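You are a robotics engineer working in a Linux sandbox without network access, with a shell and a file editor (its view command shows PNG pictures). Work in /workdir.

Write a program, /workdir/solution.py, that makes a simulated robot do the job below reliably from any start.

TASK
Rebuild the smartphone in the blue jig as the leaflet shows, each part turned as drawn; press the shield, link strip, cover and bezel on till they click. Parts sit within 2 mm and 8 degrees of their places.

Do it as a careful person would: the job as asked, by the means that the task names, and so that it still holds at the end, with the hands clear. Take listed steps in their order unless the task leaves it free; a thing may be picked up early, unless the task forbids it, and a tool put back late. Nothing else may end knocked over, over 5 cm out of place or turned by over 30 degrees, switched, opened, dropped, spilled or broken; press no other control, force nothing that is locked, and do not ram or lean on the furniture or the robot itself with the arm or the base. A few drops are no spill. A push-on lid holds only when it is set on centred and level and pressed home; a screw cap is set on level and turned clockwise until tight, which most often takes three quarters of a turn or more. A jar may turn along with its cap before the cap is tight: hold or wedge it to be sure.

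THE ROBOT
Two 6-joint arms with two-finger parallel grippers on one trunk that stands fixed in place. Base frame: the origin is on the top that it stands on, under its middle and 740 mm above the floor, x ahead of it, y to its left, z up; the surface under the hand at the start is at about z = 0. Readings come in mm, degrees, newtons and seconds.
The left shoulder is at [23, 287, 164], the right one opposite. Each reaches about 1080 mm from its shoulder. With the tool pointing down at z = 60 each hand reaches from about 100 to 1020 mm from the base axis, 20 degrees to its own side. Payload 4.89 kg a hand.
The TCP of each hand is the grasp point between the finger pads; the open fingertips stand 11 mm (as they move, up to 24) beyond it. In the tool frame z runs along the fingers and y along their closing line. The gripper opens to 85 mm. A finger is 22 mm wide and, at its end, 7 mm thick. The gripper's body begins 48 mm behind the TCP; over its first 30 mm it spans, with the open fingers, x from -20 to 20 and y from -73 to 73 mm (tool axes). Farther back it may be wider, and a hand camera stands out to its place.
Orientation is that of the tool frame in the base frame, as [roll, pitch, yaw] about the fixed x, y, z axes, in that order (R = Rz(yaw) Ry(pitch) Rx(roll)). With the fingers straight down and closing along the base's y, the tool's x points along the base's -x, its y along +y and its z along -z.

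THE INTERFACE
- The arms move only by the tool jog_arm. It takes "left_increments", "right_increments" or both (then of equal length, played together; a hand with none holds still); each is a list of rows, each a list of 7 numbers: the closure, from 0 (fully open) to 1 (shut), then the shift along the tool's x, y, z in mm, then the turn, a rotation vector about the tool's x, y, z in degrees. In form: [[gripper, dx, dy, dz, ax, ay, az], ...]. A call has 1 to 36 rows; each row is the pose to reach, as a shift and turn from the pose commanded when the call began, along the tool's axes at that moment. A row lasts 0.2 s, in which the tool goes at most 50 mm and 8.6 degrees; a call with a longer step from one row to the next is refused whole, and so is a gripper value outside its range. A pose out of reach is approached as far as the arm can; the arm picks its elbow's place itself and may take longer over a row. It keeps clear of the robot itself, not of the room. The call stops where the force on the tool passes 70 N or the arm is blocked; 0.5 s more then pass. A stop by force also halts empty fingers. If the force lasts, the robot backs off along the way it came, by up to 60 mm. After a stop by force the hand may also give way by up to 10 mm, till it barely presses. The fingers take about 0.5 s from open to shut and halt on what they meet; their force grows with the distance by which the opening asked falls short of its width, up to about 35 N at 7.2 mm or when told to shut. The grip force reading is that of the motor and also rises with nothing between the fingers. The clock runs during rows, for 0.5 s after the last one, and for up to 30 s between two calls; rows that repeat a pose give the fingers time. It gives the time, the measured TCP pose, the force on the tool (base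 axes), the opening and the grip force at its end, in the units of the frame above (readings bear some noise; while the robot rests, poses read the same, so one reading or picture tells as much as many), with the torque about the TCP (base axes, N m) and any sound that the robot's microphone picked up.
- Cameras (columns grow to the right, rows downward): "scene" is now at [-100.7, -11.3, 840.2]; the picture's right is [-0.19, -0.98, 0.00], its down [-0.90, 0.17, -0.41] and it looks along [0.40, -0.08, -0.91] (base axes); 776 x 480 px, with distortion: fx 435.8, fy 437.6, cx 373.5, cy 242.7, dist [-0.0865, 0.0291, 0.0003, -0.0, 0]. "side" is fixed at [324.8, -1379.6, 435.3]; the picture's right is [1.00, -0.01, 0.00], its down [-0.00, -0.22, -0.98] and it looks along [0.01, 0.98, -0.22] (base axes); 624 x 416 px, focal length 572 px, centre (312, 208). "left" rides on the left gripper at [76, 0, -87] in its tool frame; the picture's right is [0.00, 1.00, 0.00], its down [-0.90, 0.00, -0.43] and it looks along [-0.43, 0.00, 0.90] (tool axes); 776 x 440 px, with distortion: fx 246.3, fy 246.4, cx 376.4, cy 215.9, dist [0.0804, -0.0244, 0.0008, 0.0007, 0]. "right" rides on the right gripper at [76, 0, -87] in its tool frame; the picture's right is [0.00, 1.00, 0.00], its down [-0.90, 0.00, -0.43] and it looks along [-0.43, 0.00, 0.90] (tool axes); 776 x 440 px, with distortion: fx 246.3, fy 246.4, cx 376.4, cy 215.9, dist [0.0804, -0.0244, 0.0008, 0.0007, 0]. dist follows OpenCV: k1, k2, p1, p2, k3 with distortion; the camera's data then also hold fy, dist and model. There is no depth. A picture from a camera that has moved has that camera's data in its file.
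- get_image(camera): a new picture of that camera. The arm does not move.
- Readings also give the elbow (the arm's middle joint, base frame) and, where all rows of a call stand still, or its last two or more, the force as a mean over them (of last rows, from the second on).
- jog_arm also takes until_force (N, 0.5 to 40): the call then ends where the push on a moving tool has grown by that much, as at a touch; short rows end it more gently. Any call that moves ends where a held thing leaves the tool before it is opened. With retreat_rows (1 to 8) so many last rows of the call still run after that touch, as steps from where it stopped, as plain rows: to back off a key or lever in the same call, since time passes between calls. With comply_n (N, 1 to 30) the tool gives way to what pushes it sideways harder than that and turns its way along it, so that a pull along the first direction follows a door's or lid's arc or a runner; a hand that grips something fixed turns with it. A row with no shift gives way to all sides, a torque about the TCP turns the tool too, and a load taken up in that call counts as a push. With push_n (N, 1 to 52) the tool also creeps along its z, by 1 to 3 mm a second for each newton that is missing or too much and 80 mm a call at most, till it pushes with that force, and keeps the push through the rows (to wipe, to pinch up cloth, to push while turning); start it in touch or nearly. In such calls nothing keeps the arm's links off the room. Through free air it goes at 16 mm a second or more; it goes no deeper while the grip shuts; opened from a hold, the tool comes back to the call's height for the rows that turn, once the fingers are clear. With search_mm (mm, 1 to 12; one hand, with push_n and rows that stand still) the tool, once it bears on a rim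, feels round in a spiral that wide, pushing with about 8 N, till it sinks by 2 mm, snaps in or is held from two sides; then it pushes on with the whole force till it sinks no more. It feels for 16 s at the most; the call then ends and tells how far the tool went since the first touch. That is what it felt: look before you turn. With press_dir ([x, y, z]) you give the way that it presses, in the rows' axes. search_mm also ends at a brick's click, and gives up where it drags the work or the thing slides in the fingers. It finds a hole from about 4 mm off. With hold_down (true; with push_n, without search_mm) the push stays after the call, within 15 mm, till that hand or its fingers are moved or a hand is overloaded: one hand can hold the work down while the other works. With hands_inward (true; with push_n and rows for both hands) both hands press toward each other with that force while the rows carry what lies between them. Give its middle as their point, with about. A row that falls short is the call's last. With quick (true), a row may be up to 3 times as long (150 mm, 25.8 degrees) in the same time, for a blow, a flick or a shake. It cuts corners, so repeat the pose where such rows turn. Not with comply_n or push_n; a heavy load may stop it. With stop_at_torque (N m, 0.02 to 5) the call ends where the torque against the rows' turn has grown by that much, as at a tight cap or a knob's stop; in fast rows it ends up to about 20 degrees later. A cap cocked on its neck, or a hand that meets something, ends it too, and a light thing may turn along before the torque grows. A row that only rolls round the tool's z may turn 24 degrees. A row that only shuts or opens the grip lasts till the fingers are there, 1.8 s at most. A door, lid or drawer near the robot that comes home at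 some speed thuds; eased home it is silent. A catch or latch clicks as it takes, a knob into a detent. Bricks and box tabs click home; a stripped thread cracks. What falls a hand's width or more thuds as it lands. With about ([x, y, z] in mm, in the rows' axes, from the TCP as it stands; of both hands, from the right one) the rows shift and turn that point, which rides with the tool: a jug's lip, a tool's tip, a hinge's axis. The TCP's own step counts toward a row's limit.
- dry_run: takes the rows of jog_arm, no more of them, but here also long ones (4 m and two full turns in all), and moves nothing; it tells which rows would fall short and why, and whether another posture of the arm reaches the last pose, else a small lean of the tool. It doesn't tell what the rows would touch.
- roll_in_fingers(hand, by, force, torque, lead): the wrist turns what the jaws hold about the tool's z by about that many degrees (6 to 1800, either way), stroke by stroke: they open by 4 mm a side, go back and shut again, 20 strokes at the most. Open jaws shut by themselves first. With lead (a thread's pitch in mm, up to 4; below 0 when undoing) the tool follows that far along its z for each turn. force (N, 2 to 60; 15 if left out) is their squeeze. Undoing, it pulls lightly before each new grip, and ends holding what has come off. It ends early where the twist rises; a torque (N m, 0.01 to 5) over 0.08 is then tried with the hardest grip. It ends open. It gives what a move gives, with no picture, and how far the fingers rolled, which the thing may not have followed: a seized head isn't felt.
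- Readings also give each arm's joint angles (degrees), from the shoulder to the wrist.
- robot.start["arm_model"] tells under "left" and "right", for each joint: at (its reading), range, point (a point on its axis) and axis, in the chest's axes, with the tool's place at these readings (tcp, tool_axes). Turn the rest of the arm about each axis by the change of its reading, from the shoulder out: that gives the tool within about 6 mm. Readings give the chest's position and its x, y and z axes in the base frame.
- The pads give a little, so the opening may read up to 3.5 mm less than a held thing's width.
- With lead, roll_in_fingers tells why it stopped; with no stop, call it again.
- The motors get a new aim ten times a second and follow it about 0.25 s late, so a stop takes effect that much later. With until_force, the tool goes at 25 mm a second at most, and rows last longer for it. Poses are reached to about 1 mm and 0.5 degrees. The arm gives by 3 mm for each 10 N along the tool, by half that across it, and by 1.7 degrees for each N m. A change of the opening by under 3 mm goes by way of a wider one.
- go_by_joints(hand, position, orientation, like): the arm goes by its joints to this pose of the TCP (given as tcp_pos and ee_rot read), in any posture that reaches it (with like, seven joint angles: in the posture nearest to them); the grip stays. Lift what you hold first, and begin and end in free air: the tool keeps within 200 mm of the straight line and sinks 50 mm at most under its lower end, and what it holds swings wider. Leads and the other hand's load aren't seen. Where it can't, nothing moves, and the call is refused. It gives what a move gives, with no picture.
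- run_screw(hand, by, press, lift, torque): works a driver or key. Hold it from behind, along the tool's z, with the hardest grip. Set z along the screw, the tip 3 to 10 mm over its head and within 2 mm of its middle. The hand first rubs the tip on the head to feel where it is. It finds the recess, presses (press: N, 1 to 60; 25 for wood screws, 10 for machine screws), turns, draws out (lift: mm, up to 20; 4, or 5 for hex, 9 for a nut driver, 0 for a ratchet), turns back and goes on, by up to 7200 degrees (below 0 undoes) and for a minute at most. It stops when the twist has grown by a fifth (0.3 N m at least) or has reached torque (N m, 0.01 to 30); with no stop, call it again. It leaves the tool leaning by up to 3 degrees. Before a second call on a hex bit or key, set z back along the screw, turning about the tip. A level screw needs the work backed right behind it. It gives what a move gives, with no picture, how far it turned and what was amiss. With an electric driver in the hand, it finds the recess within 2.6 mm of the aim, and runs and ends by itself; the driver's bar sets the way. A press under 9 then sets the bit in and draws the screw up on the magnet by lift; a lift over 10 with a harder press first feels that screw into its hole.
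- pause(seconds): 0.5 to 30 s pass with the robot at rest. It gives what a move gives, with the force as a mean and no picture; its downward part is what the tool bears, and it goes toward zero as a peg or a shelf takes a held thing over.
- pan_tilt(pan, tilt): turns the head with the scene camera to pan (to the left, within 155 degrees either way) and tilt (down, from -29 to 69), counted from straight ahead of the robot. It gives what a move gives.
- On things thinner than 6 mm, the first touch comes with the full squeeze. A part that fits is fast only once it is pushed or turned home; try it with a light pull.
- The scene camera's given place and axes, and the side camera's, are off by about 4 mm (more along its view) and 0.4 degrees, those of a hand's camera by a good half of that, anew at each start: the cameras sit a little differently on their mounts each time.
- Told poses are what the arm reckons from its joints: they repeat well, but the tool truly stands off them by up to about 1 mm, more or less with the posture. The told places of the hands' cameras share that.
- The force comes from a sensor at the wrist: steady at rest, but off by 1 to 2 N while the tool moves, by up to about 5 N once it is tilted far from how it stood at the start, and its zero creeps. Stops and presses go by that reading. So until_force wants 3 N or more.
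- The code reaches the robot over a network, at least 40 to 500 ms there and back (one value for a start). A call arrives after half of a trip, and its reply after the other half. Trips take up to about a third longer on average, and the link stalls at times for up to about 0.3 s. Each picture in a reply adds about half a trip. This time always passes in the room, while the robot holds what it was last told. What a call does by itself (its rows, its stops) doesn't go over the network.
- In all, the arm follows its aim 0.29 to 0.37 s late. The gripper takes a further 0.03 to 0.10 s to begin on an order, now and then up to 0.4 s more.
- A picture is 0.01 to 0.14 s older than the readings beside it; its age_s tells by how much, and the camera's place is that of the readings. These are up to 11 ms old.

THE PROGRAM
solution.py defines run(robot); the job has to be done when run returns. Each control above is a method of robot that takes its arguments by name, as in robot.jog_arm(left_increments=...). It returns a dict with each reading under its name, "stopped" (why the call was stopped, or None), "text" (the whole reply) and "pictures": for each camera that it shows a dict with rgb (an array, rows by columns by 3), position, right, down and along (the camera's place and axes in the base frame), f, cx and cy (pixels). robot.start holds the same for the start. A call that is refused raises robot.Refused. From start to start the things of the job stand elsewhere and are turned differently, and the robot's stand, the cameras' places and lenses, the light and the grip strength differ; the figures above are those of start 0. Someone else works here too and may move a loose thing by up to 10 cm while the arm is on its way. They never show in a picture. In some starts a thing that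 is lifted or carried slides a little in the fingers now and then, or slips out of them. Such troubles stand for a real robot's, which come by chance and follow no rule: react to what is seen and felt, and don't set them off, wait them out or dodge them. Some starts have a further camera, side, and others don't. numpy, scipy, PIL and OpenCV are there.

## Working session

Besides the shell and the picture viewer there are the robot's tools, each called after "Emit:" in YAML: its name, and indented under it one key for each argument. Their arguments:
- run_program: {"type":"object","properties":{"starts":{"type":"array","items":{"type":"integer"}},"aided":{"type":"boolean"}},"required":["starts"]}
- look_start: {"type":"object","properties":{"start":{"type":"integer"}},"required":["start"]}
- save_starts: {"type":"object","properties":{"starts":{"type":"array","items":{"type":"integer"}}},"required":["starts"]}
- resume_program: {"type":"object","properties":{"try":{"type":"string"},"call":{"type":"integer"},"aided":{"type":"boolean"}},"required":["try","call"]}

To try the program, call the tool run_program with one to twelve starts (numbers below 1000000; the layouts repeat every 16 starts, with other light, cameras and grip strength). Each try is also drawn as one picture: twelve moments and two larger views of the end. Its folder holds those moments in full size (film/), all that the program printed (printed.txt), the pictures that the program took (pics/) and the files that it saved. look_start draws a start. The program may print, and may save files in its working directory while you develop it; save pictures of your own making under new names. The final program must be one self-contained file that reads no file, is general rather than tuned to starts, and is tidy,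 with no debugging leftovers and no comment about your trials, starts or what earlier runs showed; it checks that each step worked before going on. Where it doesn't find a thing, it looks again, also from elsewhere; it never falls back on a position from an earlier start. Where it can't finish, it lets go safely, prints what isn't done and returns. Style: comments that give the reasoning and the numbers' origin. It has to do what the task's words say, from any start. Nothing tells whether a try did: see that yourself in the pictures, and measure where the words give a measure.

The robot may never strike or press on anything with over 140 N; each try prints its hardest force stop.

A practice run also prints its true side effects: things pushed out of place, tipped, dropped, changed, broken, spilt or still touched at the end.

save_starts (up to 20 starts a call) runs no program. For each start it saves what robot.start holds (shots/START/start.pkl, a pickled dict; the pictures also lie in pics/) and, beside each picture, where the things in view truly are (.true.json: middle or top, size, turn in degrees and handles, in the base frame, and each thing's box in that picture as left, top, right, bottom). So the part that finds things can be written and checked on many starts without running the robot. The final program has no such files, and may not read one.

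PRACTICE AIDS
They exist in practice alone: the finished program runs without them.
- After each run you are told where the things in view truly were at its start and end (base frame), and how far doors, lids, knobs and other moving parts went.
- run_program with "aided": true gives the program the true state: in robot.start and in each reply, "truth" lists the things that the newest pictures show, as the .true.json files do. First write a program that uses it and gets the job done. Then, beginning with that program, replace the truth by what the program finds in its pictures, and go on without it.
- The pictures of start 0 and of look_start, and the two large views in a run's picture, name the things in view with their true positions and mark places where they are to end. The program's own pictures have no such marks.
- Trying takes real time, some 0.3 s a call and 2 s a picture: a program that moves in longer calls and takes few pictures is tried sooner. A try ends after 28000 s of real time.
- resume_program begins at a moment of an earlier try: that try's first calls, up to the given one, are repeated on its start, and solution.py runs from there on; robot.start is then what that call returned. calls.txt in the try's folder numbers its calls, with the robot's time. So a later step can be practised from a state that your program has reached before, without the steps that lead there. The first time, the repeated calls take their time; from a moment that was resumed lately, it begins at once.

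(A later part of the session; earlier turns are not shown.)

View /workdir/tmp/a.png

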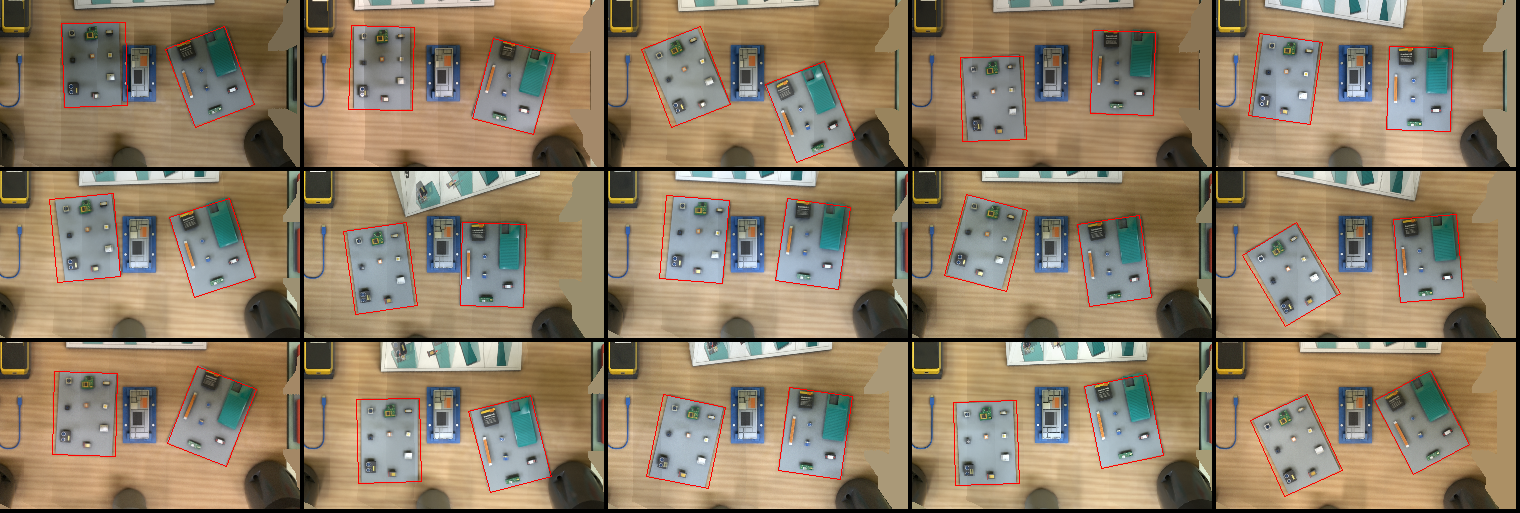

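```bash
cd /workdir && ls && cat mk.sh && wc -l src/* && cat src/a_geom.py src/b_view.py
```

```text
dev.py
fit.py
lib0.py
mk.sh
old
pics
runs
shots
solution.py
src
start0
t1.py
t10.py
t11.py
t12.py
t13.py
t14.py
t15.py
t16.py
t17.py
t18.py
t19.py
t2.py
t20.py
t21.py
t22.py
t23.py
t24.py
t25.py
t26.py
t27.py
t28.py
t29.py
t3.py
t30.py
t31.py
t32.py
t33.py
t34.py
t35.py
t36.py
t37.py
t38.py
t4.py
t5.py
t6.py
t7.py
t8.py
t9.py
tmp
truth.py
vis.py
#!/bin/bash
cd /workdir; cat src/[a-y]_*.py src/z_lib.py ${1:-src/z_dev.py} > solution.py; python3 -c "import ast;ast.parse(open('solution.py').read())"; wc -l solution.py; date
   60 src/a_geom.py
   59 src/b_view.py
  118 src/c_fit.py
  158 src/d_arm.py
  110 src/e_parts.py
   67 src/f_find.py
  286 src/g_work.py
  113 src/h_job.py
   19 src/z_dev.py
   16 src/z_dry.py
   35 src/z_lib.py
 1041 total
from copy import copy

import cv2
import numpy as np
from scipy.optimize import least_squares
from scipy.spatial.transform import Rotation
from scipy.special import ndtr

inv = np.linalg.inv
norm = np.linalg.norm


def pose(p=(0, 0, 0), turn=(0, 0, 0)):
    """A 4x4 pose from a place and a rotation vector in degrees."""
    T = np.eye(4)
    T[:3, :3] = Rotation.from_rotvec(turn, degrees=True).as_matrix()
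    T[:3, 3] = p
    return T


def flat(x=0, y=0, z=0, yaw=0):
    return pose((x, y, z), (0, 0, yaw))


def turn_of(T):
    return Rotation.from_matrix(T[:3, :3]).as_rotvec(degrees=True)


def yaw_of(T):
    return np.degrees(np.arctan2(T[1, 0], T[0, 0]))


def wrap(angle, period=360):
    return (angle + period / 2) % period - period / 2


def apply(T, points):
    return np.asarray(points, float) @ T[:3, :3].T + T[:3, 3]


def shifted(T, d):
    """T moved by d along the base axes."""
    return pose(d) @ T


def raised(T, dz):
    return shifted(T, (0, 0, dz))


def at_height(T, z):
    return raised(T, z - T[2, 3])


def down(x, y, z, heading):
    """The tool pointing down, its camera looking along `heading` (degrees from base x)."""
    return flat(x, y, z, heading) @ pose(turn=(0, 180, 0))


def heading_of(T):
    return wrap(yaw_of(T) + 180)


def told_pose(picture):
    T = pose(picture["position"])
    T[:3, :3] = Rotation.from_matrix(np.column_stack([picture[k] for k in ("right", "down", "along")])).as_matrix()
    return T


class View:
    """One picture of a hand's camera, with the poses of that camera (T) and of the tool."""
    _ideal = {}

    def __init__(self, picture, tool, mount):
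        self.rgb, self.f = picture["rgb"], picture["f"]
        self.K = np.array([[self.f, 0, picture["cx"]], [0, picture.get("fy", self.f), picture["cy"]], [0, 0, 1]])
        self.dist = np.array(picture.get("dist", np.zeros(5)), float)
        self.tool, self.T = tool, tool @ mount
        self.hidden = []

    @property
    def ideal(self):
        """For each pixel, where a lens without distortion would show it (px from the axis)."""
        key = self.K.tobytes() + self.dist.tobytes()
        if key not in View._ideal:
            h, w = self.rgb.shape[:2]
            uv = np.stack(np.meshgrid(np.arange(w), np.arange(h)), -1).reshape(-1, 1, 2).astype(float)
            rays = cv2.undistortPointsIter(uv, self.K, self.dist, None, None, (cv2.TERM_CRITERIA_COUNT, 20, 0))
            View._ideal[key] = (self.f * rays.reshape(h, w, 2)).astype(np.float32)
        return View._ideal[key]

    def without(self, bodies):
        view = copy(self)
        view.hidden = self.hidden + bodies
        return view

    def unhidden(self, xy):
        """Which of the ideal pixels xy no finger covers (`hidden`: convex bodies, base frame)."""
        free = np.ones(len(xy), bool)
        for body in self.hidden:
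            c = apply(inv(self.T), body)
            free &= inside(self.f * c[:, :2] / c[:, 2:], xy) < -1.5
        return free

    def pixel(self, points):
        c = apply(inv(self.T), points)
        x, y = (c[..., i] / np.maximum(c[..., 2], 1e-3) for i in (0, 1))
        k1, k2, p1, p2, k3 = self.dist
        r2 = x * x + y * y
        gain = 1 + r2 * (k1 + r2 * (k2 + r2 * k3))
        u = x * gain + 2 * p1 * x * y + p2 * (r2 + 2 * x * x)
        v = y * gain + p1 * (r2 + 2 * y * y) + 2 * p2 * x * y
        uv = np.stack([self.K[0, 0] * u + self.K[0, 2], self.K[1, 1] * v + self.K[1, 2]], -1)
        uv[r2 > 3.2] = -1e4  # beyond the picture's corners the lens formula folds back
        return uv

    def clear(self):
        """1 for each pixel of the picture that no finger covers."""
        h, w = self.rgb.shape[:2]
        return self.unhidden(self.ideal.reshape(-1, 2)).reshape(h, w).astype(np.uint8)
```

```bash
cd /workdir && cat src/c_fit.py src/d_arm.py
```

```text
# A model is a list of convex faces (corners, colour), each painted over the ones before it.

def block(u, v, w, h, z0, z1, colour, r=0.0):
    """A w x h block round (u, v) from height z0 to z1 with corner radius r; z0 = z1 is a print."""
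    t = np.radians(np.arange(0, 91, 15 if 2 * r >= min(w, h) else 30) if r else [0])
    q = np.column_stack([w / 2 - r + r * np.cos(t), h / 2 - r + r * np.sin(t)])
    ring = np.vstack([q, (q * [-1, 1])[::-1], -q, (q * [1, -1])[::-1]]) + [u, v]
    top, foot = (np.column_stack([ring, np.full(len(ring), z)]) for z in (z1, z0))
    flanks = [(np.vstack([top, foot]), 0.6 * np.array(colour))] if z1 != z0 else []
    return flanks + [(top, np.array(colour, float))]


def disc(u, v, d, z0, z1, colour):
    return block(u, v, d, d, z0, z1, colour, d / 2)


def inside(corners, xy):
    """How far each of the points xy lies inside the corners' hull."""
    hull = cv2.convexHull(corners.astype(np.float32))[:, 0]
    edge = np.roll(hull, -1, 0) - hull
    length = norm(edge, axis=1)
    real = length > 1e-2
    normal = edge[real, ::-1] * np.float32([-1, 1]) / length[real, None]
    return (normal @ xy.T - (normal * hull[real]).sum(1)[:, None]).min(0)


def shares(faces, T, f, xy, blur):
    """Each face's share of each pixel (row 0: the background); T is the model's pose in the camera."""
    W = np.zeros((len(faces) + 1, len(xy)), np.float32)
    W[0] = 1
    x, y = np.ascontiguousarray(xy.T)
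    for k in range(len(faces), 0, -1):
        c = apply(T, faces[k - 1][0])
        c = (f * c[:, :2] / c[:, 2:]).astype(np.float32)
        lo, hi = c.min(0) - 4 * blur, c.max(0) + 4 * blur
        near = np.flatnonzero((x > lo[0]) & (x < hi[0]) & (y > lo[1]) & (y < hi[1]))
        W[k, near] = np.maximum(W[0, near] - ndtr(inside(c, xy[near]) / -blur), 0)
        W[0, near] -= W[k, near]
    return W


class Patch:
    """The piece of a picture round a model, with the colours that the model's faces have in it.

    Metal changes its colour with the angle and the light differs from day to day, so the colours
    are taken from the picture, and only the edges between them decide the pose."""

    def __init__(self, view, faces, T, blur, inner=False):
        self.view, self.blur = view, blur
        uv = view.pixel(apply(view.T @ T, np.vstack([face[0] for face in faces])))
        uv = uv[uv[:, 0] > -1e3]
        size = view.rgb.shape[1::-1]
        lo = np.clip(uv.min(0, initial=1e4) - 6 - 3 * blur, 0, size).astype(int)
        hi = np.clip(uv.max(0, initial=0) + 7 + 3 * blur, 0, size).astype(int)
        self.seen = (hi - lo >= 12).all()
        if not self.seen:
            return
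        window = np.s_[lo[1]:hi[1], lo[0]:hi[0]]
        rgb = view.rgb[window].astype(np.float32)
        if blur > LENS_BLUR:
            rgb = cv2.GaussianBlur(rgb, (0, 0), np.sqrt(blur ** 2 - LENS_BLUR ** 2))
        self.shape, rgb, xy = rgb.shape, rgb.reshape(-1, 3), view.ideal[window].reshape(-1, 2)
        W = shares(faces, T, view.f, xy, blur)
        free = view.unhidden(xy)
        A = (W * free).astype(float)
        self.colours = np.linalg.solve(A @ A.T + 0.3 * np.eye(len(A)), A @ rgb + 0.3 * rgb.mean(0))
        self.areas = A.sum(1)
        rest = rgb - W.T @ self.colours
        edge = (W.max(0) < 0.995) & free & (W[0] < (0.05 if inner else 2))
        self.seen = edge.sum() > 30
        # Shadows and sheen: each face's colour follows its own plain pixels nearby.
        self.local = np.repeat(self.colours[:, None].astype(np.float32), edge.sum(), 1)
        for k, plain in enumerate(A > 0.98):
            if plain.sum() > 20:
                sums = np.column_stack([rest * plain[:, None], plain]).astype(np.float32)
                sums = cv2.GaussianBlur(sums.reshape(*self.shape[:2], 4), (0, 0), 2.0).reshape(-1, 4)[edge]
                self.local[k] += sums[:, :3] / (sums[:, 3:] + 0.003)
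        self.xy, self.rgb, self.edge = xy[edge], rgb[edge], edge
        self.drawn = np.einsum("kn,knc->nc", W[:, edge], self.local)

    def draw(self, faces, T):
        return np.einsum("kn,knc->nc", shares(faces, T, self.view.f, self.xy, self.blur), self.local)


LENS_BLUR = 0.8  # px, the width of a sharp edge in the hands' pictures


def fit(views, model, spread, blurs=(2.0, 1.6, 1.2, 1.0, 0.8, 0.8, 0.8), inner=False):
    """Gauss-Newton fit of a drawn model to pictures, from blurred to sharp.

    model(x) gives the faces and their pose in each view's camera; x starts at zero and is
    expected within `spread` of it (0 holds it). With `inner`, the sharp rounds leave out the
    model's outline, which ribs and neighbours disturb. Returns x and the last patches."""
    x, step, free = np.zeros(len(spread)), 0.05, np.flatnonzero(spread)
    for blur in blurs:
        faces, poses = model(x)
        moved = [model(x + step * e) for e in np.eye(len(x))[free]]
        H = np.diag((20 / np.array(spread, float)[free]) ** 2)  # 20: a pixel's scatter in grey levels
        g = -H @ x[free]
        patches = [Patch(view, faces, T, blur, inner and blur < 1.3) for view, T in zip(views, poses)]
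        for k, patch in enumerate(patches):
            if patch.seen:
                rest = patch.rgb - patch.drawn
                J = np.array([patch.draw(m[0], m[1][k]) - patch.drawn for m in moved], float) / step
                miss = norm(rest, axis=1)
                weight = 1 / (1 + (miss / max(2.5 * np.median(miss), 8)) ** 2)
                H += np.einsum("inc,jnc,n->ij", J, J, weight)
                g += np.einsum("inc,nc,n->i", J, rest, weight)
        x[free] += np.linalg.solve(H, g)
    return x, [patch for patch in patches if patch.seen]


def refine(views, faces, G, spread, **options):
    """The pose near G at which the faces best match the views; spread: 3 shifts, 3 turns."""
    x, _ = fit(views, lambda x: (faces, [inv(view.T) @ G @ pose(x[:3], x[3:]) for view in views]), spread, **options)
    return G @ pose(x[:3], x[3:])


class Trouble(Exception):
    """A step did not work."""


class NotThere(Trouble):
    """What was looked for is not where it seemed to be."""


# Fingertips beyond the TCP against the opening, measured by touching the table.
TIP_REACH = ((0, 8.9, 17.5, 25.7, 34.3, 47.2, 59.1, 72.3, 85.1), (23.9, 24.3, 24.2, 23.85, 23.0, 21.4, 19.15, 15.6, 11.0))


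def tip(width):
    return float(np.interp(width, *TIP_REACH))


class Arm:
    def __init__(self, robot, side):
        self.robot, self.side = robot, side
        self.axis = np.array(robot.start["arm_model"][side]["point"][0][:2])
        self.grip, self.heard, self.source = 0.0, [], None
        self.read(robot.start)
        self.aim = self.T.copy()
        self.mount = inv(self.T) @ told_pose(robot.start["pictures"][side])

    def read(self, reply):
        self.reply = reply
        self.T = pose(reply[self.side + "_tcp_pos"])
        self.T[:3, :3] = Rotation.from_euler("xyz", reply[self.side + "_ee_rot"], degrees=True).as_matrix()
        self.force = np.array(reply[self.side + "_force"], float)
        self.width = reply[self.side + "_width"]
        watch(self, reply)
        for line in reply.get("text", "").splitlines():
            if line.startswith("heard:"):
                self.heard += line[6:].replace(",", " ").split()
                note("   HEARD", line, reply["t"], self.force)

    def rows(self, poses):
        rows, last = [], np.zeros(3)
        for S in inv(self.aim) @ np.array(poses):
            turn = turn_of(S)
            if norm(turn - last) > 270:  # past half a turn the rotation vector would jump to its far end
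                turn *= 1 - 360 / norm(turn)
            rows.append([float(v) for v in (self.grip, *S[:3, 3], *turn)])
            last = turn
        return {self.side + "_increments": rows}

    def play(self, poses, **options):
        """Run through the poses, one a row; returns why it stopped, if it did."""
        for k in range(0, len(poses), 36):
            self.read(self.robot.jog_arm(**self.rows(poses[k:k + 36]), **options))
            self.aim = poses[k:k + 36][-1]
            if self.reply["stopped"]:
                self.aim = self.T.copy()
                return self.reply["stopped"]
        return None

    def line(self, A, B, step=40.0):
        turn = turn_of(inv(A) @ B)
        n = int(max(1, np.ceil(norm(B[:3, 3] - A[:3, 3]) / step), np.ceil(norm(turn) / 8)))
        return [shifted(A @ pose(turn=turn * k / n), (B[:3, 3] - A[:3, 3]) * k / n) for k in range(1, n + 1)]

    def arc(self, A, B, step=40.0):
        """From A to B round the arm's own base, which a straight line might cut too closely."""
        def polar(T):
            d = T[:2, 3] - self.axis
            bearing = np.degrees(np.arctan2(d[1], d[0]))
            return np.array([norm(d), bearing, T[2, 3], bearing + wrap(heading_of(T) - bearing)])
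        a, b = polar(A), polar(B)
        length = norm([b[0] - a[0], max(a[0], b[0]) * np.radians(b[1] - a[1]), b[2] - a[2]])
        n = int(max(1, np.ceil(length / step), np.ceil(abs(b[3] - a[3]) / 8)))
        return [down(*(self.axis + r * np.array([np.cos(np.radians(t)), np.sin(np.radians(t))])), z, h)
                for r, t, z, h in np.linspace(a, b, n + 1)[1:]]

    def route(self, T, over):
        A, B = at_height(self.aim, max(over, self.aim[2, 3])), at_height(T, max(over, T[2, 3]))
        poses = self.line(self.aim, A) if A[2, 3] > self.aim[2, 3] + 0.5 else []
        poses += self.arc(A, B)
        return poses + self.line(poses[-1], T) + [T] * 2

    def reaches(self, T, over):
        poses = self.route(T, over)
        return "fall short" not in self.robot.dry_run(**self.rows(poses[::-1 - len(poses) // 36][::-1]))["text"]

    def go(self, T, over=0.0):
        stopped = self.play(self.route(T, over))
        if not stopped and 1.5 < norm(self.T[:3, 3] - T[:3, 3]) < 10:
            note("   DRIFT", self.T[:3, 3] - T[:3, 3])
            self.settle(T)
        if stopped or norm(self.T[:3, 3] - T[:3, 3]) > 3:
            self.aim = self.T.copy()
            raise Trouble(f"the {self.side} hand did not get to {T[:3, 3].round()}: {stopped}")

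    def lift(self, T):
        """Rise to T from a touch."""
        above = at_height(self.aim, T[2, 3])
        self.play(self.line(self.aim, above) + self.line(above, T))
        self.settle(T)

    def settle(self, T):
        """Rows count from the robot's own aim, which is not told and which stops and presses
        change by a bit. A move by the joints is the one call that sets it outright."""
        self.read(self.robot.go_by_joints(
            hand=self.side, position=T[:3, 3].tolist(), like=self.reply[self.side + "_joint angles"],
            orientation=Rotation.from_matrix(T[:3, :3]).as_euler("xyz", degrees=True).tolist()))
        self.aim = T.copy()

    def trim(self, goal, point, near=0.45):
        """Bring `point` (tool frame) to where it is when the tool stands at `goal`.

        The arm moves in steps of 1 mm and 0.5 degrees, and each step of 1 mm scatters by 0.2 mm.
        So it bobs until chance leaves it near, and leans to cover the rest: 0.2 mm a step."""
        def miss():
            return apply(goal, point) - apply(self.T, point)
        for _ in range(12):
            if np.abs(miss()).max() <= near:
                break
            self.play([raised(goal, 1.5)] * 2 + [goal] * 3)
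        for _ in range(2):
            lever = self.T[:3, :3] @ point
            lean = np.degrees(np.cross(lever, miss() * [1, 1, 0]) / (lever @ lever))
            lean[2] = wrap(yaw_of(goal) - yaw_of(self.T))
            if np.abs(lean).max() < 0.3:
                break
            self.play([pose(self.T[:3, 3]) @ pose(turn=lean) @ pose(-self.T[:3, 3]) @ self.T] * 3)
        return miss()

    def set_opening(self, width):
        """The opening that the next rows ask for."""
        self.grip = float(np.clip(1 - width / 85, 0, 1))

    def open_to(self, width):
        self.set_opening(width)
        self.play([self.aim] * 3)

    def touch(self, depth, force=3.0, step=0.7):
        """Go down by at most `depth`; True at a touch."""
        return bool(self.play(self.line(self.aim, raised(self.aim, -depth), step), until_force=force))

    def look(self):
        reply = self.robot.get_image(camera=self.side)
        view = View(reply["pictures"][self.side], self.T.copy(), self.mount)
        w = self.width / 2
        for s in (1, -1):
            finger = [(-0.3, tip(self.width) + 0.5), (8, tip(self.width) + 0.5), (-0.3, -22), (22, -22)]
            links = [(w - 6, -22), (w + 22, -22), (10, -70), (75, -70)]
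            view.hidden.append(apply(self.T, [(x, s * (w + y), z) for x in (-12, 12) for y, z in finger]))
            view.hidden.append(apply(self.T, [(x, s * y, z) for x in (-20, 20) for y, z in links]))
        view.hidden.append(apply(self.T, [(x, y, z) for x in (-38, 38) for y in (-40, 40) for z in (-70, -50)]))
        keep(view, reply)
        return view

    def park(self):
        out = 1 if self.side == "left" else -1
        bearing = np.radians(150 * out)
        self.go(down(*(self.axis + 420 * np.array([np.cos(bearing), np.sin(bearing)])), 430, 150 * out), 430)
```

```bash
cd /workdir && cat src/e_parts.py src/f_find.py
```

```text
BLACK, STEEL, GOLD, GREEN = (58, 60, 60), (190, 195, 192), (198, 172, 95), (62, 104, 75)
BLUE, LENS, ORANGE, RED = (55, 90, 147), (35, 57, 89), (185, 118, 58), (160, 62, 62)
YELLOW, WHITE, GREY, TEAL = (203, 180, 65), (204, 204, 193), (80, 84, 84), (40, 108, 102)
WOOD, MAT, JIG_BLUE = (145, 118, 82), (125, 134, 135), (35, 65, 115)


def prints(z, colour, w, h, *places):
    return [face for u, v in places or [(0, 0)] for face in block(u, v, w, h, z, z, colour)]


def dots(z, colour, d, *places):
    return [face for u, v in places or [(0, 0)] for face in disc(u, v, d, z, z, colour)]


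class Part:
    def __init__(self, name, faces, seat, across, width, tips, clear, at=(0, 0), period=360):
        self.name, self.faces, self.seat, self.period = name, faces, flat(*seat), period
        corners = np.vstack([face[0] for face in faces])
        self.lo, self.hi = corners.min(0), corners.max(0)
        self.radius = norm(self.hi[:2])
        self.across, self.width, self.tips, self.clear, self.at = across, width, tips, clear, at

    def box(self, margin=0):
        return np.array([(u, v, z) for z in (self.hi[2] + margin, 0) for u in (self.lo[0] - margin, self.hi[0] + margin)
                         for v in (self.lo[1] - margin, self.hi[1] + margin)])

    def turned_near(self, G, yaw):
        """Of the poses in which the part looks as it does at G, the one turned nearest to `yaw`."""
        return flat(*G[:3, 3], yaw + wrap(yaw_of(G) - yaw, self.period))

    def grasp(self):
        """The tool's pose in the part's frame when it grips."""
        return down(*self.at, self.tips + tip(self.width), 90 if self.across == "u" else 0)


PADS = prints(0.1, BLACK, 33, 37, (-5.55, -11.5)) + prints(0.3, ORANGE, 18, 28, (15, 32.1))
JIG = prints(0, JIG_BLUE, 96, 160) + prints(0, (130, 130, 125), 60, 132) + PADS
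RIBS_ALONG = ((-26.9, 32, 46), (-14.9, -63, -50), (-14.9, -48.6, -37), (-11.75, 32, 46), (-10.8, 38.5, 63.3),
              (-8.45, 13.5, 37), (2.2, 38.5, 63.3), (4, 52, 63.3), (16.9, -48.8, 12), (26.1, 52, 63.3))
RIBS_ACROSS = ((-49.55, -14.3, 27), (-48.95, -27, -15.6), (-35.9, -27, 16.3), (12.8, -27, 27), (31.6, -26.5, -12),
               (37.85, -10, 1.5), (46.8, -26.5, -12), (50.85, -10, 27), (51.75, 4.5, 25.5))
FRAME = (block(0, 0, 60, 132, 0, 0, STEEL, 3) + PADS
         + [block(u, (a + b) / 2, 0.7, b - a, 0, 1.8, GREY)[0] for u, a, b in RIBS_ALONG]
         + [block((a + b) / 2, v, b - a, 0.7, 0, 1.8, GREY)[0] for v, a, b in RIBS_ACROSS]
         + prints(3.5, STEEL, 18.4, 17.1, (-18.2, 22.3))
         + block(-28.8, 0, 2.4, 129, 0, 3, STEEL) + block(28.8, 0, 2.4, 129, 0, 3, STEEL)
         + block(0, -64.8, 57, 2.4, 0, 3, STEEL) + block(0, 64.8, 57, 2.4, 0, 3, STEEL))

CHARGING = Part("charging board",
                block(0, 0, 40.5, 12, 0, 2, GREEN) + block(-6.7, -2, 8.1, 7.4, 2, 3.8, STEEL)
                + prints(2.6, GOLD, 6.3, 3.3, (15.05, 0.1)),
                (6.55, -56.7, 0.45), "v", 12.4, -1.0, 3.9)
LOGIC = Part("logic board",
             block(5.4, 0, 23.5, 36, 0, 1.9, GREEN)[:1] + block(0, -6.55, 34.3, 22.9, 0, 1.9, GREEN)
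             + prints(1.9, GREEN, 23.5, 36, (5.4, 0)) + block(5.1, 11.2, 10.9, 10, 1.9, 3.2, BLACK)
             + prints(2.5, GOLD, 6.4, 3.35, (11.8, -13.15)) + block(-5.2, -7.1, 18.3, 14.3, 1.9, 3.75, GOLD)
             + prints(3.8, BLACK, 10.9, 10.9, (-5.2, -7.1)),
             (9.75, 31.85, 0.6), "v", 35.8, -1.0, 3.3, (4, 0))
LARGE = Part("large camera",
             block(0, 0, 14.8, 14.8, 0, 3.9, STEEL) + disc(0, 0, 11.1, 3.9, 5.2, BLACK) + dots(5.4, LENS, 7.2)
             + dots(5.7, BLACK, 2.7),
             (-19.35, 55.35, 0.7), "u", 15, 0.3, 4.4, period=90)
SMALL = Part("small camera",
             block(0, 0, 13, 13, 0, 3.9, BLACK) + disc(0, 0, 9.5, 3.9, 5.2, BLACK) + dots(5.4, LENS, 5.9)
             + dots(5.7, BLACK, 2.4),
             (-19.35, 39.2, 0.95), "u", 13, 0.3, 4.4, period=90)
EARPIECE = Part("earpiece",
                block(0, 0, 19.8, 9.7, 0, 4.2, BLACK) + prints(4.4, STEEL, 13.35, 7.3)
                + prints(4.4, GOLD, 1.9, 6.3, (-8.2, 0), (8.2, 0)),
                (15.05, 57.8, 0.55), "v", 10, 0.6, 4.4, period=180)
SELFIE = Part("selfie camera", block(0, 0, 11, 11, 0, 3.8, ORANGE) + prints(4.1, STEEL, 7, 7),
              (-4.3, 57.35, 0.9), "v", 11, 0.3, 4.5, (3, 0), 90)
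FLASH = Part("flash", block(0, 0, 11, 11, 0, 3.85, WHITE) + dots(4.25, YELLOW, 6.4),
             (-4.3, 44.35, 0.8), "v", 11, 0.3, 4.7, (3, 0), 90)
MOTOR = Part("vibration motor", disc(0, 0, 10.8, 0, 3.6, STEEL) + dots(4.15, BLUE, 8.55),
             (-21.4, -42.4, 0.75), "u", 11, 0.3, 4.4, period=1)
SOCKET = Part("headphone socket", block(0, 0, 11, 12.4, 0, 4.1, BLUE) + prints(4.5, GOLD, 9, 3, (0, 4.2)),
              (-21.4, -56.45, 0.65), "u", 11, 0.5, 4.4)
SPEAKER = Part("loudspeaker",
               block(0, 0, 29.7, 11.6, 0, 4.3, BLACK) + prints(4.6, STEEL, 16, 8.7)
               + dots(4.6, RED, 4.1, (-11.35, 0), (11.35, 0)),
               (1, -42.4, 0.55), "v", 11.7, 0.6, 4.4, period=180)
BATTERY = Part("battery",
               block(0, 0, 42.7, 46.4, 0, 4.2, BLACK) + prints(4.5, YELLOW, 40.6, 5.85, (0, 19.35))
               + prints(4.5, ORANGE, 10.6, 8.85, (10.95, 17.85)),
               (-5.55, -11.55, 0.7), "u", 43, 0.6, 4.4)
STRIP = Part("link strip",
             block(0, 0, 8.1, 76, 1.4, 2, ORANGE) + block(0, 37.75, 7.9, 5.9, 1.4, 2.1, STEEL)
             + block(0, -37.75, 7.9, 5.9, 1.4, 2.1, STEEL),
             (21.55, -18.95, 2.8), "u", 8, -1.0, 5.1, period=180)
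SHIELD = Part("steel shield",
              block(0, 0, 22, 18, 1, 2.3, STEEL)
              + dots(2.35, BLACK, 0.8, *[(u, v) for u in (-7, 0, 7) for v in (-4.95, 4.95)]),
              (4.55, 24.75, 3), "u", 22, -0.7, 4.2, period=180)
COVER = Part("back cover", block(0, 0, 59.7, 131.8, 0, 3.6, TEAL, 3) + prints(3.8, GREY, 25.2, 27.7, (-12.8, 47.3)),
             (0, 0, 3.45), "u", 60, 0.2, 5.2)
BEZEL = Part("camera bezel",
             block(0, 0, 29.8, 32.4, 2, 3.4, BLACK, 2) + dots(4.05, STEEL, 11.85, (-6.55, 7.7))
             + dots(4.05, LENS, 10.1, (-6.55, 7.7)) + dots(4.05, STEEL, 10.2, (-6.55, -8.25))
             + dots(4.05, LENS, 8.5, (-6.55, -8.25)) + prints(4.05, YELLOW, 4.2, 13.1, (8.35, -3.3)),
             (-12.8, 47.3, 6.6), "u", 30, 0.5, 8.5)
TRAY = Part("SIM tray",
            block(0.4, 0, 21, 14.4, 0, 1.4, GREY) + prints(1.7, GOLD, 12.4, 8.85, (1.85, 0))
            + block(-9.9, 0, 1.7, 16.1, -0.5, 2.3, RED),
            (-21, 22.1, 0.2), "v", 16.4, -1.0, 0, (-13, 0))
PARTS = [CHARGING, LOGIC, SMALL, LARGE, EARPIECE, SELFIE, FLASH, SOCKET, MOTOR, SPEAKER, BATTERY, SHIELD, STRIP,
         COVER, BEZEL, TRAY]
CLICKS = {SHIELD: (4.55, 24.75, 5.4, 0), STRIP: (23.3, -19, 5.2, 90), COVER: (0, 0, 7.1, 0), BEZEL: (-12.8, 47.3, 10.1, 0)}


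TINTS = np.float32([[0.58, 1.41, 0.82], [0.58, 0, -1.63], [0.58, -1.41, 0.82]])  # grey, and the two hues doubled


class Plan:
    """The level z round the point `middle` as the views show it, at `step` mm a pixel (rows: base x)."""

    def __init__(self, views, middle, z, size, step):
        self.step, self.z = step, z
        self.corner = np.subtract(middle, np.divide(size, 2))
        xy = self.corner + step * np.mgrid[:round(size[0] / step), :round(size[1] / step)].transpose(1, 2, 0)
        points = np.dstack([xy, np.full(xy.shape[:2], z)])
        total, weights = np.zeros(points.shape), np.zeros(xy.shape[:2])
        for view in views:
            u, v = view.pixel(points).astype(np.float32).transpose(2, 0, 1)
            rgb = cv2.remap(view.rgb, u, v, cv2.INTER_LINEAR, borderMode=cv2.BORDER_REPLICATE)
            # The view that looks most steeply at a point has nearly all the say there.
            weight = cv2.remap(view.clear(), u, v, cv2.INTER_NEAREST) * norm(points - view.T[:3, 3], axis=2) ** -30
            total, weights = total + rgb * weight[..., None], weights + weight
        self.known = weights > 0
        self.rgb = (total / np.where(self.known, weights, 1)[..., None]).astype(np.float32)
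        self.rgb[~self.known] = np.median(self.rgb[self.known], 0) if self.known.any() else 0

    def matches(self, faces, ground, period=360, count=1, detail=14, rim=5):
        """The best places of a model that lies on the colour `ground`, as (likeness, pose).

        The likeness is a correlation, 1 at best, so brightness and colour cast matter little.
        The model is compared at about `detail` pixels a side, with `rim` pixels of ground round it."""
        corners = np.vstack([face[0][:, :2] for face in faces])
        step = max(self.step, np.sqrt(np.ptp(corners, axis=0).prod()) / detail)
        reach = norm(corners, axis=1).max() / step
        image = cv2.resize(self.rgb, None, fx=self.step / step, fy=self.step / step, interpolation=cv2.INTER_AREA)
        image = cv2.GaussianBlur(image, (0, 0), 0.7) @ TINTS
        image = np.dstack([image, (image ** 2).sum(2)])
        best, turned = np.full(image.shape[:2], -1.0), np.zeros(image.shape[:2])
        for yaw in np.linspace(0, period, int(np.radians(period) * reach / 2.5) + 1, endpoint=False):
            shape, mask = stencil(faces, ground, yaw, step, rim)
            sums = cv2.filter2D(image, -1, mask)
            spread = sums[..., 3] - (sums[..., :3] ** 2).sum(2) / mask.sum() + mask.sum() * 15 ** 2  # 15: mere grain
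            score = sum(cv2.filter2D(image[..., c], -1, shape[..., c]) for c in range(3)) / np.sqrt(spread)
            turned[score > best], best = yaw, np.maximum(score, best)
        found = []
        for _ in range(count):
            i, j = np.unravel_index(np.argmax(best), best.shape)
            x, y = self.corner + step * np.array([i, j]) + (step - self.step) / 2
            found.append((best[i, j], flat(x, y, self.z, turned[i, j])))
            cv2.circle(best, (j, i), int(reach) + 2, -1, -1)
        return found


def stencil(faces, ground, yaw, step, rim):
    """A model drawn from above on its shadow, less its mean and of length 1; and its mask."""
    outlines = [apply(flat(yaw=yaw), face[0])[:, 1::-1] / step for face in faces]
    half = np.ceil(np.abs(np.vstack(outlines)).max(0)).astype(int) + rim
    hulls = [cv2.convexHull(np.round(4 * (outline + half) + 1.5).astype(np.int32)) for outline in outlines]
    body = np.zeros(4 * (2 * half[::-1] + 1), np.float32)
    for hull in hulls:
        cv2.fillConvexPoly(body, hull, 1)
    rgb = np.float32(ground) * (1 - 0.6 * cv2.GaussianBlur(body, (0, 0), 12 / step))[..., None]
    for hull, face in zip(hulls, faces):
        cv2.fillConvexPoly(rgb, hull, face[1].tolist())
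    mask = cv2.dilate(body, cv2.getStructuringElement(cv2.MORPH_ELLIPSE, (8 * rim + 1, 8 * rim + 1)))
    rgb, mask = (cv2.resize(a, None, fx=0.25, fy=0.25, interpolation=cv2.INTER_AREA) for a in (rgb, mask))
    shape = cv2.GaussianBlur(rgb, (0, 0), 0.9) @ TINTS
    shape -= (shape * mask[..., None]).sum((0, 1)) / mask.sum()
    return shape * mask[..., None] / np.sqrt((shape ** 2 * mask[..., None]).sum()), mask
```

```bash
cd /workdir && cat src/g_work.py
```

```text
POST = -9.5  # the top of the posts on which the parts wait, from the frame's floor
TRAVEL = 66  # TCP height for travel: the fingertips pass 19 mm over the frame's floor
EDGE = np.array([11, 0, tip(0)])  # the shut fingers' edge on the camera's side
CHECK_POSES = [down(u, 35, 42, 90) for u in (-90, 90)]  # each shows the whole phone, 72 degrees apart


def spot(view, part, G, reach, rivals=()):
    """The part's pose on G's level as the view shows it, within `reach` of G."""
    plan = Plan([view], G[:2, 3], G[2, 3] + part.hi[2], [2 * (part.radius + reach)] * 2, 0.7)
    ground = np.median(plan.rgb, (0, 1))

    def best(p):
        return plan.matches(p.faces, ground, p.period, detail=20, rim=3)[0]
    likeness, H = best(part)
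    note(" spot", round(likeness, 2), six(H)[[0, 1, 2, 5]])
    if likeness < 0.5:
        raise NotThere("it is not to be seen there")
    if likeness < 0.8:
        for rival in rivals:
            if rival is not part and 0.5 < rival.radius / part.radius < 2:
                other, R = best(rival)
                if other > likeness and norm(R[:2, 3] - H[:2, 3]) < max(part.radius, rival.radius):
                    raise NotThere(f"what lies there looks more like the {rival.name}")
    return raised(H, -part.hi[2])


def crossing(views, points):
    """Where the rays from two views' cameras through the points meet, and by how much they miss."""
    a, b = (view.T[:3, 3] for view in views)
    p, q = points[0] - a, points[1] - b
    s, t = np.linalg.lstsq(np.column_stack([p, -q]), b - a, rcond=None)[0]
    return a + s * p, norm(a + s * p - b - t * q)


class Hand(Arm):
    """An arm at work on the phone; `frame` is the frame's floor as this arm reckons it."""

    def calibrate(self, F):
        """Feel the height of the frame's floor, then fit the frame and the camera's mount to
        seven views. Half a turn of the wrist tells a shifted camera from a shifted frame, and
        the views from the sides tell a turned camera from a shifted one."""
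        self.set_opening(85)
        self.go(F @ down(0, 30, 110, 90), 400)
        likeness, F = Plan([self.look()], F[:2, 3], F[2, 3], (240, 240), 1).matches(JIG, WOOD, detail=60)[0]
        note("jig", likeness, six(F))
        if likeness < 0.4:
            raise NotThere("the jig is not there")
        self.set_opening(0)
        above = F @ down(-5.5, -11.5, 42, 90)
        self.go(raised(above, -8), TRAVEL)
        if not self.touch(20):
            raise Trouble("the frame's floor was not felt")
        F = at_height(F, self.T[2, 3] - tip(0) - 0.1)
        self.lift(above)
        views = []
        for u, v, heading in ((-90, 35, 90), (0, 35, 90), (90, 35, 90), (65, 0, 0), (0, 0, 0), (-65, 0, 180), (0, 0, 180)):
            self.set_opening(0 if heading == 90 else 85)
            self.go(F @ down(u, v, 42, heading))
            views.append(self.look())
        for faces, blurs in ((PADS, (6, 5, 4, 3, 2, 1.5)), (FRAME, (1.2, 1, 0.8, 0.8))):
            def model(x):
                return faces, [inv(view.tool @ self.mount @ pose(x[:3], x[3:6])) @ F @ flat(x[6], x[7], 0, x[8])
                               for view in views]
            x, _ = fit(views, model, [3, 3, 3, 0.5, 0.5, 0.5, 5, 5, 5], blurs)
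            self.mount, F = self.mount @ pose(x[:3], x[3:6]), F @ flat(x[6], x[7], 0, x[8])
        self.frame = F
        for view in views:
            view.T = view.tool @ self.mount
        scatter = max(norm(refine([view], FRAME, F, [2, 2, 0, 0, 0, 2], blurs=(1.5, 1))[:3, 3] - F[:3, 3]) for view in views)
        note("scatter", scatter)
        note("mount", six(self.mount).round(3).tolist(), "frame", six(F).round(3).tolist())

    def top_view(self, part, G):
        """A pose from which the camera looks straight down on the part; None if the part is out of reach."""
        over = at_height(G @ part.grasp(), TRAVEL + part.radius / 2)
        if self.reaches(G @ part.grasp(), TRAVEL):
            for turn in (0, -90, 90, 180):
                T = over @ pose(turn=(0, 0, turn)) @ pose((part.radius / 2 - 70, 0, 0))
                clear_of_leaflet = T[0, 3] < max(self.frame[0, 3] + 60, G[0, 3] + 25)
                if clear_of_leaflet and self.reaches(T, TRAVEL):
                    return T
        return None

    def measure(self, part, G, top, rivals):
        """The part's pose from a view straight down and a slanted one from over its grasp."""
        self.set_opening(part.width + 24)
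        self.go(top, TRAVEL)
        views = [self.look()]
        A = part.turned_near(spot(views[0], part, G, 20, rivals), yaw_of(G))
        self.go(at_height(A @ part.grasp(), TRAVEL))
        views.append(self.look())
        B = spot(views[1], part, A, 20)
        middle, miss = crossing(views, [apply(T, (0, 0, part.hi[2])) for T in (A, B)])
        if miss > 4 or not -8 < middle[2] < TRAVEL - 25:
            raise NotThere("the two views of it disagree")
        G = flat(*middle[:2], middle[2] - part.hi[2], yaw_of(A))
        G = refine(views, part.faces, G, [3, 3, 3, 0, 0, 5 * (part.period > 1)], blurs=(4, 3, 2, 1.5, 1, 0.8, 0.8))
        note(part.name, "at", six(G)[[0, 1, 2, 5]], "rough", middle[2] - part.hi[2], miss, true(views[1], part))
        return G

    def slip(self, part, held):
        """How far the held part lies from `held` (its pose in the tool) along the tool's y and z."""
        def model(x):
            return part.faces, [inv(self.mount) @ pose((0, x[0], x[1])) @ held]
        return fit([self.look()], model, [1, 2], inner=True)[0]

    def check_grip(self, part):
        if abs(self.width - part.width) > 1.3:
            raise Trouble("it is not in the fingers")

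    def pick(self, part, G):
        """Grip the part at G and lift it; returns its pose in the tool's frame."""
        post = self.frame[2, 3] + POST
        if abs(G[2, 3] - post) < 2:
            G = at_height(G, post)
            T = G @ part.grasp()
        else:
            T = raised(G @ part.grasp(), max(0, 0.3 - part.tips))
        self.set_opening(part.width + 6)
        self.go(raised(T, 7))
        if self.touch(7, 4, 1.4):
            note("   TOUCHED", self.T[2, 3] - T[2, 3])
            self.play([raised(self.aim, 0.5)] * 2)
        self.open_to(part.width - 2.5)
        self.check_grip(part)
        self.source = self.aim
        held, nominal = inv(self.T) @ G, inv(part.grasp())
        note(" grip", self.width, self.force, "off", (held - nominal)[:3, 3])
        held[1, 3], held[:3, :3] = nominal[1, 3], nominal[:3, :3]  # the pads centre and square it
        self.gripped = self.slip(part, held)
        return held

    def carry(self, part, held, G):
        """Bring the part to G, low over the phone so that a fall is short; returns its pose in the tool."""
        self.go(G @ inv(held), self.frame[2, 3] + 13 + tip(part.width))
        self.check_grip(part)
        slid = self.slip(part, held) - self.gripped
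        note(" in hand", self.gripped, slid, self.width, true(VIEWS[-1], part), six(self.T @ held)[[0, 1, 2, 5]])
        if abs(slid[1]) > 1.0:
            note("   SLID")
            held = pose((0, 0, slid[1])) @ held
        return held

    def place(self, part, held):
        def release():
            T = self.frame @ raised(part.seat, 1.5) @ inv(held)
            return at_height(T, max(T[2, 3], self.frame[2, 3] + part.clear + tip(part.width)))
        held = self.carry(part, held, raised(release(), 5) @ held)
        T = release()
        T = spoil(self, part, T)
        self.go(T)
        self.trim(T, held[:3, 3], 0.55)
        self.check_grip(part)
        note(" release at", six(inv(self.frame @ part.seat) @ self.T @ held), self.force)
        self.heard.clear()
        self.open_to(part.width + 3)
        self.source = None
        self.play(self.line(self.aim, raised(T, 12)))

    def inspect(self, part, fitted=None):
        """Where the part lies against its seat. A push may have shifted the frame in the jig: given
        the parts fitted so far, the frame is first measured anew by what they leave uncovered."""
        views = []
        self.set_opening(0)
        for T in CHECK_POSES:
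            self.go(self.frame @ T, TRAVEL)
            views.append(self.look())
        if fitted is not None and COVER not in fitted + [part]:
            covered = [apply(self.frame @ p.seat, p.box(1)) for p in fitted + [part]]
            F = refine([view.without(covered) for view in views], FRAME, self.frame, [0.5, 0.5, 0, 0, 0, 0.5], blurs=(1, 0.8, 0.8))
            note(" frame moved", six(inv(self.frame) @ F)[[0, 1, 5]])
            self.frame = F
        seat = self.frame @ part.seat
        off = inv(seat) @ refine(views, part.faces, seat, [2, 2, 2, 4, 4 * (part is not STRIP), 4], inner=True)
        note(" lies", six(off), "rise", (apply(off, part.box()[:4]) - part.box()[:4])[:, 2], true(views[0], part))
        return off

    def bear_on(self, T, point):
        """Bring the shut fingers down to a touch near T; returns the way back. `point` is what touches."""
        self.set_opening(0)
        above = self.frame @ at_height(down(*apply(inv(self.frame) @ T, point), heading_of(inv(self.frame) @ T)), 45)
        self.go(above, TRAVEL)
        self.play(self.line(above, raised(T, 8)) + [raised(T, 3.5)] * 3)
        if not self.touch(8):
            self.lift(above)
            raise Trouble("nothing was felt where it should lie")
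        return above

    def nudge(self, part, off):
        """Drag a part that rests on a rib into its pocket with the fingers' edge."""
        reach = np.maximum(part.hi[:2] - (9, 6), 0)
        spots = np.array([(a * reach[0], b * reach[1], 0) for a in (-1, 1) for b in (-1, 1)])
        rises = (apply(off, part.box()[:4]) - part.box()[:4])[:, 2]
        uphill = np.array([rises @ (-1, -1, 1, 1), rises @ (-1, 1, -1, 1), 0]) / 2
        ways = (spots - apply(off, spots)) * (1, 1, 0) - 0.5 * uphill
        k = np.argmax(norm(ways, axis=1))
        point = apply(part.seat @ off, spots[k] + (0, 0, part.hi[2]))
        T = self.frame @ down(0, 0, 0, 90) @ pose(turn=(0, -20, 0))
        above = self.bear_on(shifted(T, apply(self.frame, point) - apply(T, EDGE)), EDGE)
        a = apply(inv(self.frame) @ self.T, EDGE)
        way = self.frame[:3, :3] @ ways[k] * (min(norm(ways[k]), 2) + 1.5) / norm(ways[k])
        end = shifted(self.aim, way)
        self.play([self.aim] * 4 + self.line(self.aim, end, 0.5) + [end] * 3, push_n=6, press_dir=(-self.aim[2, :3]).tolist())
        note(" NUDGED", spots[k], ways[k], "from", a, "to", apply(inv(self.frame) @ self.T, EDGE), self.force)
        self.lift(above)

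    def click(self, part):
        """Press the part with the flat of the shut fingers; True once it has clicked."""
        u, v, home, heading = CLICKS[part]
        above = self.bear_on(self.frame @ down(u, v, home + 1 + tip(0), heading), (0, 0, tip(0)))

        def height():
            return self.T[2, 3] - tip(0) - self.frame[2, 3] - home
        note(" touch", height(), self.heard)
        for force in (6, 9, 12):
            if "snap" not in self.heard:
                self.play([self.aim] * 6, push_n=force)
                note(" press", force, height(), self.heard)
        clicked = self.heard[-1:] == ["snap"] or height() < -0.1
        self.lift(above)
        return clicked

    def seat(self, part, fitted):
        """See that the part which was let go is home, and help it there."""
        for attempt in range(6):
            off = self.inspect(part, fitted if attempt else None)
            if norm(off[:2, 3]) > 4.5:
                break
            if part in CLICKS:
                if np.abs(apply(off, part.box()) - part.box())[4:, :2].max() < 2 and self.click(part):
                    return
            elif np.abs(apply(off, part.box()) - part.box())[:4, 2].max() < 0.95:
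                return
            self.nudge(part, off)
        raise Trouble("it does not sit in its place")

    def slide_in(self, held):
        """Put the SIM tray's nose into the slot, let go, and push the tray home from behind."""
        def nose_at(u, dv=0, dz=0):
            return self.frame @ flat(u - 11, TRAY.seat[1, 3] + dv, TRAY.seat[2, 3] + dz)
        held = self.carry(TRAY, held, nose_at(-35, 0, 3))
        for dv, dz in ((0, 0), (0, -0.6), (0, 0.6), (-0.8, 0), (0.8, 0), (0, -1.2), (0, 1.2)):
            before, inside_slot = (nose_at(u, dv, dz) @ inv(held) for u in (-33, -19))
            self.lift(before)
            self.trim(before, held[:3, 3])
            self.play(self.line(self.aim, inside_slot, 0.7) + [inside_slot] * 2, until_force=4)
            self.check_grip(TRAY)
            nose = apply(inv(self.frame) @ self.T @ held, (11, 0, 0))
            note(" nose", dv, dz, nose, self.force)
            if nose[0] > -23:
                break
            self.play(self.line(self.aim, shifted(self.aim, self.frame[:3, 0] * (-33 - nose[0])), 2))
        else:
            raise Trouble("it does not go into its slot")
        self.open_to(TRAY.width + 6)
        self.source = None
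        behind, home = (self.frame @ down(u, TRAY.seat[1, 3], tip(0) - 2, 0) for u in (-58, -40))
        self.lift(behind)
        self.open_to(0)
        self.play(self.line(behind, home, 0.7), until_force=5)
        note(" pushed", apply(inv(self.frame) @ self.T, (-11, 0, tip(0))), self.force)
        self.play(self.line(self.aim, behind, 4))
        self.rise()
        self.go(self.frame @ down(-30, 95, 40, 90), TRAVEL)
        cap = self.frame @ TRAY.seat @ flat(-9.9, 0, 2.3)
        plan = Plan([self.look()], cap[:2, 3], cap[2, 3], (40, 40), 0.25)
        red = np.argwhere(plan.rgb[..., 0] > 1.5 * plan.rgb[..., 1:].max(2)) * plan.step + plan.corner
        note(" cap", len(red) * plan.step ** 2, red.mean(0) - cap[:2, 3])
        if len(red) * plan.step ** 2 < 8 or norm(red.mean(0) - cap[:2, 3]) > 1.5:
            raise Trouble("its red cap is not at the frame's wall")

    def rise(self):
        self.lift(down(*self.aim[:2, 3], max(self.aim[2, 3], TRAVEL), heading_of(self.aim)))

    def let_go(self):
        """Open the hand and rise; a part that it still holds goes back to where it was taken."""
        if self.source is not None:
            self.rise()
            if self.width > 85 * (1 - self.grip) + 1:
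                self.go(raised(self.source, 7), TRAVEL)
                self.touch(6.5, 4, 1.4)
        self.source = None
        self.open_to(self.width + 6)
        self.rise()
```

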